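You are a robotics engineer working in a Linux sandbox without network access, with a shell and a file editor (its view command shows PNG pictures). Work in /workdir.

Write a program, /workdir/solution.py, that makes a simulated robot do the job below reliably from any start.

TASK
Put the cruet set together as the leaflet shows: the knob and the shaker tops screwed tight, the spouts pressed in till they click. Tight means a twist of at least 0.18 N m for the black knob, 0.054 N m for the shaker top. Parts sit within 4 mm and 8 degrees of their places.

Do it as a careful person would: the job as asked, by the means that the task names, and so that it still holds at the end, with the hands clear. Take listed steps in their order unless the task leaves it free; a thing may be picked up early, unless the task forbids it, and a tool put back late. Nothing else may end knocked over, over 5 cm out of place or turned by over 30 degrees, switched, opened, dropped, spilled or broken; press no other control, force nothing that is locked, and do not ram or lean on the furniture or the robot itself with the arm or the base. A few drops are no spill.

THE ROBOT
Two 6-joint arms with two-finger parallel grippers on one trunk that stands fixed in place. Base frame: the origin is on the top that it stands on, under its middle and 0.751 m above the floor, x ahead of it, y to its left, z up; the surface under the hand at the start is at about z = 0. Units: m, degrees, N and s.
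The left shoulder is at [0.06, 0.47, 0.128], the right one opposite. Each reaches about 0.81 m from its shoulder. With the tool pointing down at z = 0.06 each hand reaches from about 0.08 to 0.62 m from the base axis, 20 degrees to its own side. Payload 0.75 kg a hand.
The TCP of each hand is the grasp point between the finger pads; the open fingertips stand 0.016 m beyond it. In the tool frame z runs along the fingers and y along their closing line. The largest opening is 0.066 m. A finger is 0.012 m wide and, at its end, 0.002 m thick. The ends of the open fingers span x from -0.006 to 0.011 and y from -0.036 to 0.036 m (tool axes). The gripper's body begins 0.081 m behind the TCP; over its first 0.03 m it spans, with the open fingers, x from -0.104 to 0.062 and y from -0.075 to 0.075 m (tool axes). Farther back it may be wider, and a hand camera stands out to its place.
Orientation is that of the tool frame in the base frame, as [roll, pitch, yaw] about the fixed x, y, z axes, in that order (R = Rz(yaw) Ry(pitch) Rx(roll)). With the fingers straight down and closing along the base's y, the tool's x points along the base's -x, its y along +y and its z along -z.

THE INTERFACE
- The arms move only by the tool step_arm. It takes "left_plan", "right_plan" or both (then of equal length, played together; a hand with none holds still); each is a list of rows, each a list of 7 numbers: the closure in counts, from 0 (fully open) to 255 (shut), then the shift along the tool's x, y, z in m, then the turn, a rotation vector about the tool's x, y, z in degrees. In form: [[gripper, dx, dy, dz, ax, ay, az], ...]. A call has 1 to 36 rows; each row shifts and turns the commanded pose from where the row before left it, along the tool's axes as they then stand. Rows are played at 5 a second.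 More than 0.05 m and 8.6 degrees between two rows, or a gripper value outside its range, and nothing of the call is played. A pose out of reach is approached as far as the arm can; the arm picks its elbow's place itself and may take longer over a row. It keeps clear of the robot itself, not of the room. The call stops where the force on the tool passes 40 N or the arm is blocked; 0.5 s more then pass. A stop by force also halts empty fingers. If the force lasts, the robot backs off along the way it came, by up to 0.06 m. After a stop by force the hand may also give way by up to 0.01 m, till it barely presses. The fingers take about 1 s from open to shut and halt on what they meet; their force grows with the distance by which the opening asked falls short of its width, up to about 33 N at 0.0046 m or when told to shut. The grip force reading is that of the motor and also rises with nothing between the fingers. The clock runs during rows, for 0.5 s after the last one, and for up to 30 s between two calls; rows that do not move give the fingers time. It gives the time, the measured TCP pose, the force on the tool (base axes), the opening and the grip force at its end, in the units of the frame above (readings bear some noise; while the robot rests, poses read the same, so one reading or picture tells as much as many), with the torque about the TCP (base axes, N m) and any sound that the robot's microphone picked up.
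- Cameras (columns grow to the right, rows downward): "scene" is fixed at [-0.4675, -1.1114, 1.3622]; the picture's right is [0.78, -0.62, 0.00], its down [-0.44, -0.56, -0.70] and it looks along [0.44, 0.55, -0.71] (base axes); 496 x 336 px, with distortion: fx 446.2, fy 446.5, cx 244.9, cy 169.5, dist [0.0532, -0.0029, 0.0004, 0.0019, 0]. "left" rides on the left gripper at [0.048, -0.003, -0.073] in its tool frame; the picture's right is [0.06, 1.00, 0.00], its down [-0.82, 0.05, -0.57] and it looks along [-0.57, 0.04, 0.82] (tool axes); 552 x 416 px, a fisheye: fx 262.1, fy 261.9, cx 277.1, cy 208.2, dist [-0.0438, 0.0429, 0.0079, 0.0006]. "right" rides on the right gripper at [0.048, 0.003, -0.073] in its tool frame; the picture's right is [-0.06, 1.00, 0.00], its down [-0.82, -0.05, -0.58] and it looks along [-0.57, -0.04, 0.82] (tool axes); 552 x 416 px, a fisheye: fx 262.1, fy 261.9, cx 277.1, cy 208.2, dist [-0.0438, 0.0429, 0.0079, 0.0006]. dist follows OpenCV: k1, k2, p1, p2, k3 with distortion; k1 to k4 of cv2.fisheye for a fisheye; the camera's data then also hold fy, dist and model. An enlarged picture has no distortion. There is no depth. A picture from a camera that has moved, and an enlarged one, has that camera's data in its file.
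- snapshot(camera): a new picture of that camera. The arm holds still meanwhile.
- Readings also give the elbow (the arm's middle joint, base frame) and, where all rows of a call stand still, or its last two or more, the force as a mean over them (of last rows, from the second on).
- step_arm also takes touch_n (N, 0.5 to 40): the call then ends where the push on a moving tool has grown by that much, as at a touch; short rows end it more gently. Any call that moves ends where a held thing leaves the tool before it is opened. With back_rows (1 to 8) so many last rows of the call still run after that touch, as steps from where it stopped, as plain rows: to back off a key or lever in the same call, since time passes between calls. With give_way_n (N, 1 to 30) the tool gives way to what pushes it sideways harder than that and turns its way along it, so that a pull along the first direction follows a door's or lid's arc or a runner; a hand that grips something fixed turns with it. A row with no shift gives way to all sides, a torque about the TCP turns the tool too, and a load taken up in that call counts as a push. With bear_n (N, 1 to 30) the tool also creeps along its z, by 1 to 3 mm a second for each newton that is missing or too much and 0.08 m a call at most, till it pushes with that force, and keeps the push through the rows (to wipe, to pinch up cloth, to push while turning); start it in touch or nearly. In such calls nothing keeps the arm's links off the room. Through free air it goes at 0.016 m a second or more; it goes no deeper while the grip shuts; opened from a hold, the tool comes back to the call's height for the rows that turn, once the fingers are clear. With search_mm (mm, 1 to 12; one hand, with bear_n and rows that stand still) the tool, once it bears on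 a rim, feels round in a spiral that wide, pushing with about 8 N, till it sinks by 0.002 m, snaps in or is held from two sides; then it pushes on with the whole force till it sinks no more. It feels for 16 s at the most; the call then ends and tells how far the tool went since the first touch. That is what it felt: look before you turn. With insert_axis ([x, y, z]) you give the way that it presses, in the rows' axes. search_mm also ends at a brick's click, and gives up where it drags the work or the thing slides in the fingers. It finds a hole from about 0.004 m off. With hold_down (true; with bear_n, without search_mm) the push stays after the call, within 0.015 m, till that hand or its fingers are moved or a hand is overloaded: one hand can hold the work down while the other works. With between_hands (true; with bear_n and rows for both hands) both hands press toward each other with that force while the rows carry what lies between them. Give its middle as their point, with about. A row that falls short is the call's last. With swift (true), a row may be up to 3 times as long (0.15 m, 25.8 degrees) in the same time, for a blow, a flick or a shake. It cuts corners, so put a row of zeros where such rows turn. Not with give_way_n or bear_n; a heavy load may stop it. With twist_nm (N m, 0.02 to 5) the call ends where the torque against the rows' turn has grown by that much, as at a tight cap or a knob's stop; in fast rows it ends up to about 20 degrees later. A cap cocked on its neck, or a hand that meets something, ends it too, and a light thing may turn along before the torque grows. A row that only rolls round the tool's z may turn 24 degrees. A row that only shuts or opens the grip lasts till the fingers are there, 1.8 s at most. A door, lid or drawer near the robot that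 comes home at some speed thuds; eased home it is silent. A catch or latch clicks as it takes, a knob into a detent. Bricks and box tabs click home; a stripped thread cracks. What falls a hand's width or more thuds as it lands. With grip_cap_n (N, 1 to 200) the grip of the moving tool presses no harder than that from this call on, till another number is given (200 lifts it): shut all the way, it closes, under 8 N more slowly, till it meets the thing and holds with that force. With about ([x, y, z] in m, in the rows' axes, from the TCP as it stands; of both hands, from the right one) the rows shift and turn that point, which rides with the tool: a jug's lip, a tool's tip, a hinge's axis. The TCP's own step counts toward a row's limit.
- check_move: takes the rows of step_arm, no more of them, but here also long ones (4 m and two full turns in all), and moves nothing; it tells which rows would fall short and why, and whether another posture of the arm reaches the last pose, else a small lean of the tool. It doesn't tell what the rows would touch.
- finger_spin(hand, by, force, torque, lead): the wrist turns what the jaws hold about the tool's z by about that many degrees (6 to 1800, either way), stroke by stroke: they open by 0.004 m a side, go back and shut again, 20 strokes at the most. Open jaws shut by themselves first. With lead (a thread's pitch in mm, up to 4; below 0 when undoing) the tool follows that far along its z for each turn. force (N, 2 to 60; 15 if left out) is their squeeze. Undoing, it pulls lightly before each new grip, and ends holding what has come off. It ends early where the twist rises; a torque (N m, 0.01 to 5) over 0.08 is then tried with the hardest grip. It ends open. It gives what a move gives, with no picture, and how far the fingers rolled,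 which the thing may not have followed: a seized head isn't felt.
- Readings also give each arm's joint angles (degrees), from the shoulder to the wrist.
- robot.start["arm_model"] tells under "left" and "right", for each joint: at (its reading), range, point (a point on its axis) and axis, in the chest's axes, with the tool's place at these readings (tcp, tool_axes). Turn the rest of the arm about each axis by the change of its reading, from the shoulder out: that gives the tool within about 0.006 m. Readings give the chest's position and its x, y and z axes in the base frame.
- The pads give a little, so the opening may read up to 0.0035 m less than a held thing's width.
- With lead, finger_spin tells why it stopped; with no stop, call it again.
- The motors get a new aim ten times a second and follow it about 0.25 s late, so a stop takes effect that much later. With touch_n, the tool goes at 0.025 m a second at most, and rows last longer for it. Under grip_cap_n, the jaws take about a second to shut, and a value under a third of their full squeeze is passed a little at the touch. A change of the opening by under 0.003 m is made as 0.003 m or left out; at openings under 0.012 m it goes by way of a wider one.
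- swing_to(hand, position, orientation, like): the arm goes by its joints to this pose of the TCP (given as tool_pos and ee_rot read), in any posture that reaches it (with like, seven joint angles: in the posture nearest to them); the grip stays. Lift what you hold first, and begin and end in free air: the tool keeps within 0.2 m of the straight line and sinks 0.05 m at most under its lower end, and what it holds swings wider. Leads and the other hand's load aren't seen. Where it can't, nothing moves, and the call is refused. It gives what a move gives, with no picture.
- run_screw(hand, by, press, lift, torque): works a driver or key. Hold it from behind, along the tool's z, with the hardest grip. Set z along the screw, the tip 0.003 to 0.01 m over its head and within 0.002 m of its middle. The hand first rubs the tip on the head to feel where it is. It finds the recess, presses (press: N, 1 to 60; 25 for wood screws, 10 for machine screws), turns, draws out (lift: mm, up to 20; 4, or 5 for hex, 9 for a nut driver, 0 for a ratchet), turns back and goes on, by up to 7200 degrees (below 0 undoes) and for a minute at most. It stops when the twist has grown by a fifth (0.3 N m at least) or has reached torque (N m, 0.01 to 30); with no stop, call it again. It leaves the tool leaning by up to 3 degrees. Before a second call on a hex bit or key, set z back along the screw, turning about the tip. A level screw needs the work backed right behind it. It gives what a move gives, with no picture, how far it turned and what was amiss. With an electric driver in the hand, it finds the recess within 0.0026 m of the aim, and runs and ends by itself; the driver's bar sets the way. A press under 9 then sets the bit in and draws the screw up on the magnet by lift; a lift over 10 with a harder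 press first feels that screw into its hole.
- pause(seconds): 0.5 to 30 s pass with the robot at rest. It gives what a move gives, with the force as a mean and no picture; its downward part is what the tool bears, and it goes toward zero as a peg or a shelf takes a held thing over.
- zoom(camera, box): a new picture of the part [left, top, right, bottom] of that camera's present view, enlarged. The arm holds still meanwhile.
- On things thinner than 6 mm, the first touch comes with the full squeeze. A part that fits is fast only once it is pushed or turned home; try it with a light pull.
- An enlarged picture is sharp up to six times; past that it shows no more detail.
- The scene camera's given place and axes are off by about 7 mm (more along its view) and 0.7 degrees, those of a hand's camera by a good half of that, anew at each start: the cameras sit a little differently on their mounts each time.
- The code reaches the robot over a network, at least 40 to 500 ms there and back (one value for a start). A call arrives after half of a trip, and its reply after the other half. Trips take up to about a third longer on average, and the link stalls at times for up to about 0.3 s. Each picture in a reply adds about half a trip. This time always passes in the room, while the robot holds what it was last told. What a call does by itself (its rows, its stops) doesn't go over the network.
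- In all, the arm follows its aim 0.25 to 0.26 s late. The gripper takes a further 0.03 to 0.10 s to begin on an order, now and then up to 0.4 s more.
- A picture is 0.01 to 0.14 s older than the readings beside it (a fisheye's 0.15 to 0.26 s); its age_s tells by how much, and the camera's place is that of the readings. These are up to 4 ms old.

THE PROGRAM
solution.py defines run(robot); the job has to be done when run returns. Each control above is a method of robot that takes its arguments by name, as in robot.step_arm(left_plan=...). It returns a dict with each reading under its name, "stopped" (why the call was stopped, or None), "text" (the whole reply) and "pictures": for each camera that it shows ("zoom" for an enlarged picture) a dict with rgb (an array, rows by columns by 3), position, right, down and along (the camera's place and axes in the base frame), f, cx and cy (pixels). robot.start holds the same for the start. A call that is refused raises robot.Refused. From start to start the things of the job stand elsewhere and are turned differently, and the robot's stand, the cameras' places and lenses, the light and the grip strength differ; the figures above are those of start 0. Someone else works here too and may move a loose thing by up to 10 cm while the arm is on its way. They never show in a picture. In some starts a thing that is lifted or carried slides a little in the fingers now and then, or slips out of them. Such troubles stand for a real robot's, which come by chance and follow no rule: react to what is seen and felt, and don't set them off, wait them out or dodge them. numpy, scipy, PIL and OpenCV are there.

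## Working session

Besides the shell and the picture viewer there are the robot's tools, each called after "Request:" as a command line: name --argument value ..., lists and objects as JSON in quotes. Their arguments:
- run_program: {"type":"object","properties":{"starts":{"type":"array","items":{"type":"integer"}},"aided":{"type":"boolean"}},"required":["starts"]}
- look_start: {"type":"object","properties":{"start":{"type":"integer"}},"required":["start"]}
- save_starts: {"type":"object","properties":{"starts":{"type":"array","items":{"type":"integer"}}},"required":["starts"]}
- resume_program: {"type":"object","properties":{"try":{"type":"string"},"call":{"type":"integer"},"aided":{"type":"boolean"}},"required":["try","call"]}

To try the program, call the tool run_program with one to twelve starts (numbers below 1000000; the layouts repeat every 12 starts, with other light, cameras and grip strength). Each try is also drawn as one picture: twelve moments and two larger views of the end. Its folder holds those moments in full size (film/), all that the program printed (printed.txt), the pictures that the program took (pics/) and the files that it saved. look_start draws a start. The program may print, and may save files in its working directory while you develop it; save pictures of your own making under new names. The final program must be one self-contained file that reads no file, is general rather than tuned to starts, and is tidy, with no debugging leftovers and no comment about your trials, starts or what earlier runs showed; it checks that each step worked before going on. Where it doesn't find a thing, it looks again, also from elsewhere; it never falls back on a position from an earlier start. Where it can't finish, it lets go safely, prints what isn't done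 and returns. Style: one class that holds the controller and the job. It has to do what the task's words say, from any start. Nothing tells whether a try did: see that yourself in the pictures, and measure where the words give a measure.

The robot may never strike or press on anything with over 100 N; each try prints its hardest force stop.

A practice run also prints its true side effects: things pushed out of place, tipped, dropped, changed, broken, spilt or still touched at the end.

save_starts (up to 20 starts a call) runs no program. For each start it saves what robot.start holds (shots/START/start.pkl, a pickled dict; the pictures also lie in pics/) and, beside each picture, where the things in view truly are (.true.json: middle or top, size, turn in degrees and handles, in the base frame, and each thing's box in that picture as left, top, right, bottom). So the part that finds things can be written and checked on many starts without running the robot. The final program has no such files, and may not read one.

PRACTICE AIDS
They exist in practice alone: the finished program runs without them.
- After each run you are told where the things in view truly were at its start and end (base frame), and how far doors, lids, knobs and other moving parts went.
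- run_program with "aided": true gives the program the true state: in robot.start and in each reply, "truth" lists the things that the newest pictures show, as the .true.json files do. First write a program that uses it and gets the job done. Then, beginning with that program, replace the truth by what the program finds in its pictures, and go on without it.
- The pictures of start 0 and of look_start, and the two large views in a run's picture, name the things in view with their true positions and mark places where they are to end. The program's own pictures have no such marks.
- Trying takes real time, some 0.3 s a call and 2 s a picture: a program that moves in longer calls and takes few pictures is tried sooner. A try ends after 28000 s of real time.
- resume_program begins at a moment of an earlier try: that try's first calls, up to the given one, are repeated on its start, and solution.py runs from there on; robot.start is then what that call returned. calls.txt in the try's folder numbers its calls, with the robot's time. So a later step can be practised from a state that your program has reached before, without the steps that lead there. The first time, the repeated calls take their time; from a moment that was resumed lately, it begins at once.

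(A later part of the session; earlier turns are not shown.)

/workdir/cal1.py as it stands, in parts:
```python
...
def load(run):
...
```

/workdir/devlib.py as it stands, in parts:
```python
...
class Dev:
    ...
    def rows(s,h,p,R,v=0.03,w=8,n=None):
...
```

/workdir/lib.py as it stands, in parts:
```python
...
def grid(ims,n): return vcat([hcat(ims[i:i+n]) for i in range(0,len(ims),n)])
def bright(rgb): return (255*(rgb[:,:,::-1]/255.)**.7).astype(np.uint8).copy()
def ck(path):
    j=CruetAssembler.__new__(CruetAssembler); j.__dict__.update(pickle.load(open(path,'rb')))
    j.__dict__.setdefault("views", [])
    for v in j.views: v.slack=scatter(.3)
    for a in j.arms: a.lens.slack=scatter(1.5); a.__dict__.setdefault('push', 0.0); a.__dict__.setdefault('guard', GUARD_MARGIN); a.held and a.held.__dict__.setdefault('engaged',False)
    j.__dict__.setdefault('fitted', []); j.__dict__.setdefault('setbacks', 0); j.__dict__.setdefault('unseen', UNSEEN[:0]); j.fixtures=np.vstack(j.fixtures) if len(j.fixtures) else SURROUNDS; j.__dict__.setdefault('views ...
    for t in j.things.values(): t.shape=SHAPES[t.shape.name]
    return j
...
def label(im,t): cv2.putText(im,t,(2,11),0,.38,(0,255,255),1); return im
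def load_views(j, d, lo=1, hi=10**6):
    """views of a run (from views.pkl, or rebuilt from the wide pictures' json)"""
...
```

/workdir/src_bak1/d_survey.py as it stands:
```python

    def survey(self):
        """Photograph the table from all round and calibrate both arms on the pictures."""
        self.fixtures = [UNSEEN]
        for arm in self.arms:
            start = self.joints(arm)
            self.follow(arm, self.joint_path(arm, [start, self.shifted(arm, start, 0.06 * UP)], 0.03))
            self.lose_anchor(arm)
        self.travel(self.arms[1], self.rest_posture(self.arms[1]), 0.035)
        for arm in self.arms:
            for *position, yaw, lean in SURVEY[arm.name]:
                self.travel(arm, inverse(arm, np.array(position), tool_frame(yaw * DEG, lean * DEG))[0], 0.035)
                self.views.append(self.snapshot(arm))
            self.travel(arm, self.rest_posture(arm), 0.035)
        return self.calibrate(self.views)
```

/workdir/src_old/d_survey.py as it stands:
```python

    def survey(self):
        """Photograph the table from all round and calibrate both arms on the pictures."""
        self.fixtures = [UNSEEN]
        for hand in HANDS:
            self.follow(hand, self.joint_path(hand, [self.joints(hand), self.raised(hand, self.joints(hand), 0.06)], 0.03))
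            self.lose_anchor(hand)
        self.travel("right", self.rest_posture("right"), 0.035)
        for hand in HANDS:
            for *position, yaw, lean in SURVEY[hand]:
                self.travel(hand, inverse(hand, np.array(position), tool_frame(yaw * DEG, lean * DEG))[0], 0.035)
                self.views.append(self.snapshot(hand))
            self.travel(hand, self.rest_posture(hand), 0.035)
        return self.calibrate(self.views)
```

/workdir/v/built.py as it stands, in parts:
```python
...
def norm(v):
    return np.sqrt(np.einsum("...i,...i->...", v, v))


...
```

```bash
cd /workdir; cat src/d_survey.py; cat ed.py
```

```text
    def look_round(self, arm, poses, jitter):
        """Wide pictures of an arm's half of the table from all round."""
        views = []
        for pose in poses[arm.name]:
            *position, yaw, lean = pose + jitter * self.random.normal(0, (0.02, 0.02, 0.005, 12, 4))
            goal, slack = inverse(arm, np.array(position), tool_frame(yaw * DEG, lean * DEG))
            if slack > 0 and self.clearance(arm, goal, self.moving_balls(arm), self.obstacles(arm)) > 0.015:
                self.travel(arm, goal, 0.035)
                views.append(self.snapshot(arm))
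        self.rest(arm, 0.035)
        return views

    def missing(self, names=LARGE_THINGS + SMALL_THINGS):
        return [name for name in names if name not in self.things]

    def take_stock(self, names, views, area, sure):
        """Find things in pictures, group by group, each in what those before it leave unexplained; then look on the rack too."""
        refuted, grey = [], [name for name in SMALL_THINGS if "metal" in shape_of(name).tints]
        for group, known in ((LARGE_THINGS + ("set",), ()), (set(SMALL_THINGS) - set(grey), ("rack",)),
                             (SMALL_THINGS, ("rack",) + SMALL_THINGS), (SMALL_THINGS, SMALL_THINGS)):
            if wanted := [name for name in self.missing(names) if name in group]:
                self.find_things(wanted, self.table_grid(views, area, [name for name in known if name in self.things]), sure, refuted)
            self.unseen = self.blanket(names)

    def blanket(self, names):
        """What the arms keep out of while some things may be anywhere."""
        lost = self.missing(names)
        return UNSEEN[:bool(lost) + bool({"stand", "set"} & set(lost))]

    def survey(self):
        """Photograph the table from all round, calibrate both arms on the pictures and find what is there."""
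        for arm in self.arms:
            start = self.joints(arm)
            self.follow(arm, self.joint_path(arm, [start, self.shifted(arm, start, 0.06 * UP)], 0.03))
            self.lose_anchor(arm)
        self.rest(self.arms[1], 0.035)
        views = [view for arm in self.arms for view in self.look_round(arm, SURVEY, 0)]
        marks = self.calibrate(views)
        self.measure_light(views)
        self.fixtures, self.unseen = np.vstack([SURROUNDS, self.find_leaflet(marks, views)]), UNSEEN[:2]
        self.find_boards(self.table_grid(views))
        self.take_stock(self.missing(), views, WORK_AREA, SURE)
        self.search_for(self.missing(), self.arms[::-1])

    def forget_moved(self, views):
        """Strike off the loose things that new pictures no longer show where they were; returns them by name."""
        moved = {}
        for name in [name for name in SMALL_THINGS if name in self.things and name not in self.fitted]:
            thing, solids = self.things[name], self.scenery([name])
            best = self.best_views(views, middle_of(thing), solids, 4)
            if len(best) > 2 and norm(best[1].centre - thing.position) < 0.4 and not self.holder_of(thing):
                fit = self.refine(thing, best, solids, 2 * MM, belief(3, 5))
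                if self.judge(fit, best, solids) < 2 * DOUBTFUL and fit.support < 0.5:
                    moved[name] = self.things.pop(name)
        return moved

    def search_for(self, names, arms):
        """Look round with one arm after the other until the things are found; both keep high meanwhile.

        Other things that have left their places are searched for too, and stay obstacles there if they are not found.
        """
        views, moved = [], {}
        try:
            for (poses, area), arm in itertools.product(((SURVEY, WORK_AREA), (OUTSKIRTS, WHOLE_TABLE)), arms):
                if self.missing(names + list(moved)) and not arm.held:
                    self.withdraw(arm.other)
                    self.withdraw(arm)
                    self.unseen = self.blanket(names)
                    views += self.look_round(arm, poses, 1)
                    moved.update(self.forget_moved(views))
                    self.take_stock(list(dict.fromkeys(names + self.missing(self.to_do()))), views, area, 1.0)
        finally:
            self.things, self.unseen = {**moved, **self.things}, UNSEEN[:0]
def sub(f, a, b, n=1):
    f = f if '.' in f else __import__('glob').glob('/workdir/src/'+f+'*.py')[0]
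    s=open(f).read(); assert s.count(a)>=1, (f,a); open(f,'w').write(s.replace(a,b) if n==0 else s.replace(a,b,n))
def between(f, a, b, new):
    f = f if '.' in f else __import__('glob').glob('/workdir/src/'+f+'*.py')[0]
    s=open(f).read(); i=s.index(a); j=s.index(b,i+1) if b else len(s); open(f,'w').write(s[:i]+new+s[j:])
```

```bash
cd /workdir; for r in runs/05[23]_start*; do awk '/===== liner/{f=1} /===== lid/{f=0} f' $r/out.txt | grep -E 'pick|lower|circle|pressed|DONE|seen h' | sed -E 's/^\[[^]]*\] +//; s/ merit.*//; s/ F \[.*, (\S+)\]/ F\1/; s/circle (\S+) at (\S+) short/c\1:\2+/; s/lower to (\S+) short/L\1+/; s/ +/ /g' | tr '\n' ';' | cut -c1-700; echo; done
```

```text
pick liner right lean 45 h 56 touch 7;L37.3+ 2.5 off [0.5 0.3] F5.4;c1.0:35.3+ 3.9 off [1.8 1.7] F2.8;c1.6:35.3+ 3.4 off [1.1 1.7] F3.8;c2.2:35.3+ 3.3 off [1. 2.] F4.5;c2.8:35.3+ 3.0 off [0.9 1.6] F5.5;c3.4:34.3+ 3.1 off [1.3 0.8] F-0.5;pressed False sank 38.3 to -0.8 17;seen height 2.3;DONE liner liner [-1, -1, 2] t2;


pick liner left lean 0 h 49 touch 10;L35.0+ 5.6 off [ 0.3 -0.4] F2.8;c1.0:36.1+ 4.5 off [ 0.4 -0.9] F0.1;c1.6:36.1+ 4.4 off [ 0.9 -1. ] F2.1;c2.2:36.1+ 4.1 off [ 1.1 -1. ] F-1.1;c2.8:36.1+ 3.9 off [ 1. -0.9] F0.5;c3.4:35.1+ 5.6 off [0.3 0.8] F0.8;c1.8:32.6+ 6.5 off [ 1.8 -1. ] F1.6;c4.0:35.1+ 3.8 off [ 2.2 -0. ] F1.8;c2.6:32.6+ 6.2 off [ 2.4 -0.6] F2.5;pressed False sank 39.3 to -0.6 13;seen height 1.2;DONE liner liner [2, 2, 1] t1;

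pick liner left lean 0 h 49 touch 10;L37.5+ -0.1 off [-0.8 0. ] F0.2;pressed False sank 36.7 to 0.6 13;seen height 1.3;DONE liner liner [-2, 2, 1] t0;

pick liner left lean 0 h 49 touch 10;L35.5+ 4.7 off [ 0.9 -0.1] F3.7;c1.0:35.8+ 6.4 off [ 1.8 -0.5] F0.2;c1.6:35.8+ 4.1 off [ 1.9 -1.1] F1.4;c2.2:35.8+ 3.8 off [ 1.5 -0.2] F-0.5;c2.8:35.8+ 3.8 off [ 1.7 -0.6] F-0.2;c3.4:34.8+ 4.4 off [ 0.3 -0.1] F1.6;c1.8:32.3+ 6.3 off [ 0.4 -0.6] F3.7;c4.0:34.8+ 3.3 off [-0.2 0.4] F1.2;c2.6:32.3+ 5.8 off [ 1. -1.6] F3.7;pressed False sank 38.4 to -0.3 17;seen height 2.2;DONE liner liner [0, -1, 2] t2;

pick liner right lean 30 h 56 touch 10;L37.0+ 3.0 off [1. 0.3] F7.5;c1.0:35.6+ 3.9 off [1.8 1.7] F4.0;c1.6:35.6+ 3.3 off [1.7 1.5] F2.2;c2.2:35.6+ 2.9 off [1.1 1.9] F4.1;c2.8:35.6+ 2.9 off [1.3 1.6] F1.7;c3.4:34.6+ 3.4 off [1. 1.8] F4.5;seen height 1.6;seen height 1.3;seen height 1.7;pressed False sank 0.8 to 0.8 12;seen height 1.7;DONE liner liner [0, -2, 1] t1;

pick liner left lean 0 h 49 touch 10;L37.7+ 2.2 off [0.7 0.6] F2.5;c1.0:35.4+ 4.3 off [ 0.2 -0.5] F2.8;c1.6:35.4+ 3.4 off [-0. 0.2] F2.8;c2.2:35.4+ 3.1 off [ 0.9 -0.3] F2.4;c2.8:35.4+ 2.6 off [-0.7 0.4] F1.3;pressed False sank 40.1 to -2.1 14;seen height 1.7;DONE liner liner [-1, 1, 2] t2;

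pick liner right lean -30 h 56 touch 8;L37.6+ 0.7 off [-0.3 1.1] F0.9;L33.5+ -0.4 off [0.4 0.7] F1.3;pressed False sank 31.5 to 1.6 10;seen height 0.7;DONE liner liner [-1, 0, 1] t0;

pick liner left lean 0 h 49 touch 10;L34.8+ 5.0 off [-1. -0.] F3.5;c1.0:35.3+ 4.5 off [ 0.3 -0.9] F3.9;c1.6:35.3+ 4.2 off [-0.5 -1.6] F2.8;c2.2:35.3+ 3.7 off [-0.4 -1.2] F2.7;c2.8:35.3+ 3.6 off [-0.4 -1.2] F0.4;c3.4:34.3+ 4.3 off [-0.4 -2.2] F1.1;c1.8:31.8+ 6.6 off [-0.5 -2.2] F3.8;c4.0:34.3+ 3.8 off [ 0. -1.3] F1.1;c2.6:31.8+ 5.9 off [-0.3 -2.1] F3.0;seen height -12.3;seen height -11.7;DONE liner liner [0, 1, 24] t4;

pick liner left lean 0 h 49 touch 10;L36.6+ 3.3 off [0.1 0.1] F2.3;c1.0:35.4+ 4.3 off [0.4 0.2] F3.7;c1.6:35.4+ 4.2 off [ 0.2 -0.2] F1.5;c2.2:35.4+ 3.8 off [ 0.5 -0. ] F3.4;c2.8:35.4+ 3.6 off [0.3 0.3] F2.4;c3.4:34.4+ 3.6 off [ 0.1 -0.5] F1.3;pressed False sank 39.5 to -1.6 16;seen height 1.2;DONE liner liner [-2, 2, 1] t0;

pick liner left lean 0 h 49 touch 10;L36.4+ -1.4 off [-0.6 0.3] F1.4;pressed False sank 36.1 to -1.2 13;seen height 1.4;DONE liner liner [1, 1, 1] t1;

pick liner left lean 0 h 49 touch 10;L33.6+ 5.0 off [-0.2 -4.8] F7.9;c1.0:34.1+ 4.9 off [-0.2 -4.2] F1.7;c1.6:34.1+ 5.2 off [-0.1 -3.2] F2.1;c2.2:34.1+ 5.3 off [ 0.3 -2.9] F2.1;c2.8:34.1+ 5.4 off [ 0.2 -2.8] F1.7;c3.4:33.1+ 6.2 off [-0.2 -3.1] F2.8;c1.8:30.6+ 2.0 off [ 1.1 -2.7] F1.4;pressed False sank 31.4 to 1.2 10;seen height 1.2;DONE liner liner [0, -2, 1] t1;
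```

```bash
cd /workdir; cat > t_lin.py <<'E'
import pickle,sys,re,numpy as np,glob
for d in sorted(sum([glob.glob('runs/'+a) for a in sys.argv[1:]],[])):
    f=open(d+'/views.pkl','rb'); V=[]
    while True:
        try: V.append(pickle.load(f))
        except EOFError: break
    L=open(d+'/out.txt').read(); a=re.findall(r'\[(\d+) .*sight_in liner',L)
    if not a: continue
    out=[]; prev=None
    for v in V:
        if v['call']>=int(a[0]):
            p,l=v['truth']['pot'][0],v['truth']['liner'][0]
            cur='%s t%d/%d pz%d'%(np.round(np.subtract(l['centre'],p['centre'])*1000-[0,0,8]).astype(int).tolist(),l['tilt'],p['tilt'],p['centre'][2]*1000+.5)
            if cur!=prev: out.append(cur)
            prev=cur
    print(d[5:],*out[:3],'...',out[-1],sep=' | ')
E
python3 t_lin.py '053_start*' '052_start*'; cat > t_a.py <<'E'
from lib import *
ims=[]
for r,calls in [('053_start48',(1181,1222,1224,1225,1280,1283))]:
    d='runs/'+r; j=ck(sorted(glob.glob(d+'/ck_*'))[-2])
    for v in load_views(j,d,min(calls),max(calls)):
        if v.call in calls: ims.append(label(bright(v.rgb),f'{r} {v.call}'))
cv2.imwrite('v/t.jpg',grid(ims,3))
E
python3 t_a.py
```

```text
052_start40 | [-3, -2, 49] t2/0 pz37 | [1, 0, 2] t2/0 pz37 | [0, -1, 2] t2/0 pz37 | ... | [0, -1, 2] t2/0 pz37
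052_start42 | [2, 0, 52] t0/0 pz37 | [0, 1, 1] t1/0 pz37 | [0, 1, 1] t0/0 pz37 | ... | [0, 1, 1] t0/0 pz37
052_start43 | [-1, 2, 45] t1/0 pz37 | [-1, 1, 1] t0/0 pz37 | [0, 1, 1] t0/0 pz37 | ... | [0, 1, 1] t0/0 pz37
052_start44 | [0, 1, 49] t0/0 pz37 | [0, 0, 2] t2/0 pz37 | [0, 0, 1] t1/0 pz37 | ... | [0, 0, 1] t1/0 pz37
052_start45 | [0, 1, 50] t0/0 pz37 | [0, -1, 2] t2/1 pz37 | [0, -1, 1] t2/0 pz37 | ... | [0, -1, 1] t1/0 pz37
053_start46 | [0, -1, 53] t1/0 pz37 | [-1, 0, 2] t2/0 pz37 | [0, 0, 1] t2/0 pz37 | ... | [0, 1, 1] t2/0 pz37
053_start47 | [-1, 1, 49] t1/0 pz37 | [0, 1, 1] t0/0 pz37 | [1, 1, 1] t0/0 pz37 | ... | [1, 1, 1] t0/0 pz37
053_start48 | [-1, 1, 46] t0/0 pz37 | [0, 1, 24] t4/0 pz37 | [0, 0, 22] t1/0 pz37 | ... | [1, 0, 3] t2/0 pz37
053_start49 | [2, 0, 47] t0/0 pz37 | [3, 1, 49] t1/0 pz37 | [0, 1, 1] t0/0 pz37 | ... | [0, 1, 1] t0/0 pz37
053_start50 | [-2, -3, 52] t0/0 pz37 | [0, 1, 1] t1/0 pz37 | [0, 1, 1] t0/0 pz37 | ... | [0, 1, 1] t1/0 pz37
053_start51 | [-1, 1, 52] t0/0 pz37 | [0, 1, 1] t1/1 pz37 | [1, 0, 1] t0/0 pz37 | ... | [1, 1, 1] t0/0 pz37
```

View /workdir/v/t.jpg

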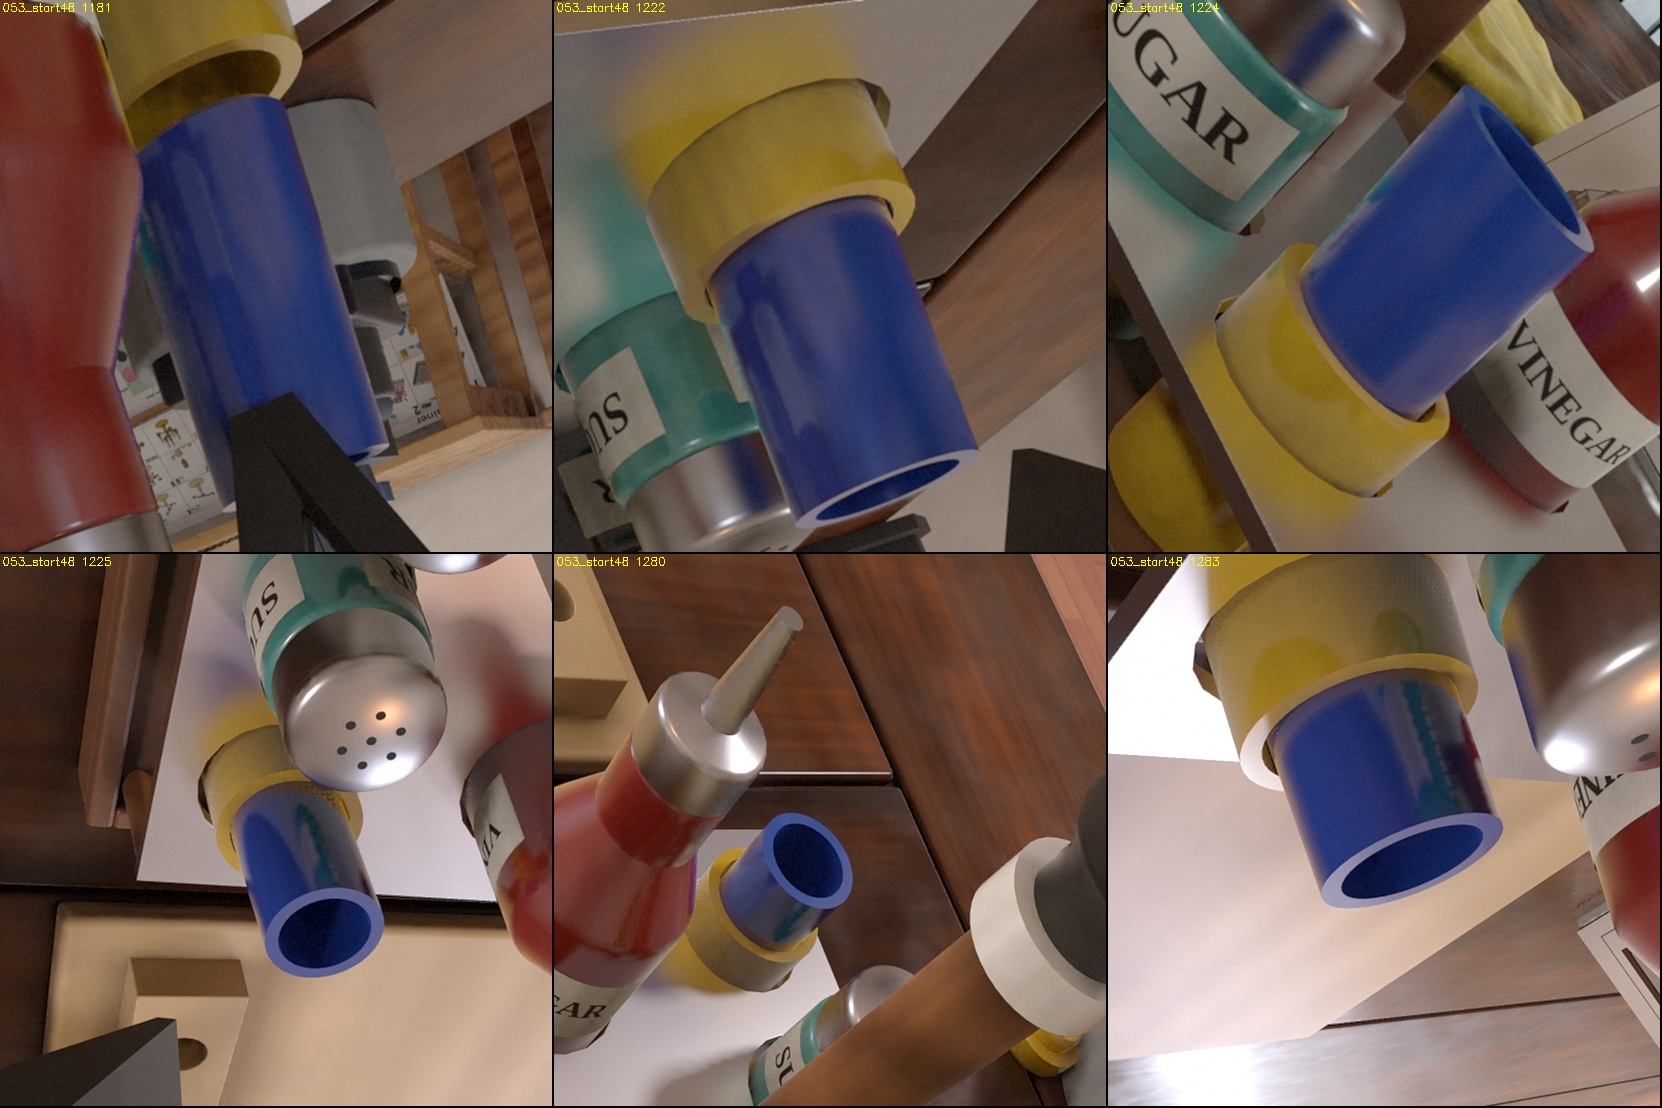

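```bash
cd /workdir; cat > t_lin.py <<'E'
import pickle,sys,re,numpy as np,glob
a_,b_=sys.argv[1:3]; rows=[]
for d in sorted(sum([glob.glob('runs/'+a) for a in sys.argv[3:]],[])):
    try: f=open(d+'/views.pkl','rb'); V=[]
    except: continue
    while True:
        try: V.append(pickle.load(f))
        except EOFError: break
    L=open(d+'/out.txt').read(); 
    if '===== '+a_ not in L: continue
    S=L[L.index('===== '+a_)+5:].split('=====')[0]; a=re.findall(r'\[(\d+) .*sight_in',S)
    if not a: continue
    v=[v for v in V if v['call']<=int(a[-1])][-1]; w=[v for v in V if v['call']>int(a[-1])]
    k=a_.split()[0]
    if not w or k not in v['truth']: continue
    def rel(v):
        B=v['truth'][b_][0]; A=min(v['truth'][k],key=lambda t:np.linalg.norm(np.subtract(t['centre'],B['centre'])[:2])); return A['yaw']-B['yaw']
    rows.append((rel(v)%45,rel(w[0])%45,rel(v)%360,S.count('circle'),re.findall(r'pressed.* (\d+)\n',S),d[5:]))
for r in sorted(rows): print(*r)
E
python3 t_lin.py liner pot '05[0-3]_start*' '04[7-9]*'
```

```text
1.0 2.0 316.0 5 [] 052_start45
3.0 0.0 3.0 6 ['10'] 053_start51
8.0 14.0 98.0 8 [] 053_start48
11.0 11.0 101.0 5 ['17'] 052_start40
15.0 15.0 330.0 0 ['13'] 052_start43
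16.0 20.0 106.0 5 ['16'] 053_start49
19.0 18.0 154.0 0 ['10'] 053_start47
21.0 22.0 291.0 8 ['17'] 052_start44
33.0 36.0 33.0 0 ['13'] 053_start50
43.0 0.0 223.0 8 ['13'] 052_start42
44.0 2.0 224.0 4 ['14'] 053_start46
```

```bash
cd /workdir; sed -i 's/%45/%30/g' t_lin.py; for p in "liner pot" "lid liner" "pot rack" "dipper lid" "salt rack" "oil rack"; do echo == $p; python3 t_lin.py $p '05[0-3]_start*' | cut -d' ' -f1,2,4- | sed 's/05._start//' | tr '\n' ';'; echo; done; python3 t_lin.py 'spout 1' oil '05[0-3]_start*' | cut -d' ' -f1,2,4- | tr '\n' ';'; for r in runs/05[23]_start*; do awk '/===== lid/{f=1} /===== dipper/{f=0} f' $r/out.txt | grep -E 'lower|circle|pressed|DONE|seen h' | sed -E 's/^\[[^]]*\] +//; s/ merit.*//; s/ off.*//; s/circle (\S+) at (\S+) short/c\1:\2+/; s/lower to (\S+) short/L\1+/; s/ +/ /g' | tr '\n' ';' | cut -c1-400; echo; done
```

```text
== liner pot
0.0 0.0 0 ['13'] 43;3.0 0.0 6 ['10'] 51;3.0 6.0 0 ['13'] 50;4.0 3.0 0 ['10'] 47;8.0 14.0 8 [] 48;11.0 11.0 5 ['17'] 40;13.0 15.0 8 ['13'] 42;14.0 17.0 4 ['14'] 46;16.0 17.0 5 [] 45;16.0 20.0 5 ['16'] 49;21.0 22.0 8 ['17'] 44;
== lid liner
3.0 21.0 2 ['8'] 48;5.0 5.0 1 ['5'] 46;10.0 10.0 0 ['5'] 40;11.0 11.0 0 ['5'] 47;16.0 14.0 3 ['5'] 43;17.0 18.0 0 ['5'] 42;19.0 19.0 0 ['5'] 45;19.0 19.0 0 ['5'] 50;26.0 25.0 4 ['8'] 49;27.0 27.0 0 ['5'] 51;28.0 29.0 0 ['5'] 44;
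== pot rack
2.0 2.0 0 [] 43;6.0 6.0 0 [] 50;9.0 8.0 1 [] 48;9.0 10.0 0 [] 47;12.0 12.0 1 [] 49;23.0 24.0 0 [] 42;23.0 24.0 0 [] 45;24.0 24.0 0 [] 46;24.0 24.0 0 [] 51;25.0 24.0 0 [] 44;
== dipper lid
0.0 0.0 0 ['8'] 47;0.0 2.0 0 ['7'] 40;12.0 6.0 0 ['14'] 50;14.0 16.0 0 ['8'] 42;15.0 14.0 0 ['7'] 46;17.0 16.0 0 ['8'] 43;23.0 24.0 0 ['8'] 51;26.0 0.0 5 ['8'] 44;27.0 29.0 0 ['10'] 48;29.0 12.0 0 ['10'] 49;29.0 28.0 0 ['7'] 45;
== salt rack
0.0 0.0 0 [] 46;4.0 5.0 0 [] 42;6.0 6.0 0 [] 45;10.0 11.0 0 [] 51;12.0 12.0 0 [] 47;18.0 18.0 0 [] 44;23.0 23.0 0 [] 50;24.0 25.0 0 [] 43;25.0 25.0 1 [] 48;25.0 25.0 0 [] 40;29.0 29.0 0 [] 49;
== oil rack
7.0 7.0 0 [] 42;13.0 13.0 0 [] 49;14.0 15.0 0 [] 50;15.0 16.0 0 [] 45;16.0 17.0 0 [] 47;21.0 21.0 0 [] 40;21.0 22.0 0 [] 51;23.0 24.0 0 [] 48;24.0 24.0 0 [] 44;25.0 25.0 0 [] 46;28.0 28.0 2 [] 43;
3.0 3.0 1 ['15'] 053_start50;4.0 4.0 0 ['7'] 052_start40;5.0 5.0 0 ['19'] 052_start45;11.0 14.0 0 ['9'] 052_start43;13.0 11.0 0 ['6'] 053_start46;21.0 21.0 0 ['8'] 052_start44;23.0 23.0 0 ['7'] 052_start42;23.0 23.0 0 ['6'] 053_start51;27.0 27.0 0 ['7'] 053_start48;28.0 28.0 0 ['8'] 053_start49;L1.8+ -0.4;pressed False sank 2.1 to -0.7 5;seen height 1.9;DONE lid lid [0, -1, 2] t2;


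L0.8+ 2.7;pressed False sank 3.7 to -0.2 5;seen height 1.2;DONE lid lid [2, 3, 1] t0;

L3.1+ 3.3;c1.0:1.9+ 4.5;c1.6:1.9+ 4.6;c2.2:1.9+ 1.6;pressed False sank 3.6 to -0.2 5;seen height 1.0;DONE lid lid [-1, 3, 1] t0;

L1.1+ -0.9;pressed False sank 0.6 to -0.4 5;seen height inf;seen height 2.1;pressed False sank 1.2 to 0.9 11;seen height 2.3;DONE lid lid [0, -1, 1] t1;

L2.2+ 1.0;pressed False sank 3.1 to 0.1 5;seen height 0.7;DONE lid lid [1, -3, 1] t1;

L-0.0+ 7.0;c1.0:2.5+ 1.1;pressed False sank 3.2 to 0.4 5;seen height 1.1;DONE lid lid [-1, 2, 1] t2;

L1.7+ 0.7;pressed False sank 2.4 to 0.1 5;seen height 0.9;DONE lid lid [0, 0, 1] t0;

L2.4+ 3.1;c1.0:1.0+ 3.6;c1.6:1.0+ 3.1;pressed False sank 10.6 to -6.5 8;seen height inf;seen height inf;L1.1+ 6.1;c1.0:2.6+ 4.4;c1.6:2.6+ 4.4;c2.2:2.6+ 4.3;c2.8:2.6+ 4.4;c3.4:1.6+ 1.0;pressed False sank 2.9 to -0.3 5;seen height 2.6;DONE lid lid [1, 0, 9] t2;

L1.6+ 5.2;c1.0:2.3+ 4.6;c1.6:2.3+ 4.1;c2.2:2.3+ 4.3;c2.8:2.3+ 0.4;pressed False sank 3.8 to -1.2 8;seen height 0.8;DONE lid lid [-1, 2, 1] t0;

L2.0+ -0.1;pressed False sank 2.4 to -0.5 5;seen height 1.2;DONE lid lid [1, 1, 1] t0;

L1.4+ 0.5;pressed False sank 2.2 to -0.3 5;seen height 0.5;DONE lid lid [1, -3, 1] t0;
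```

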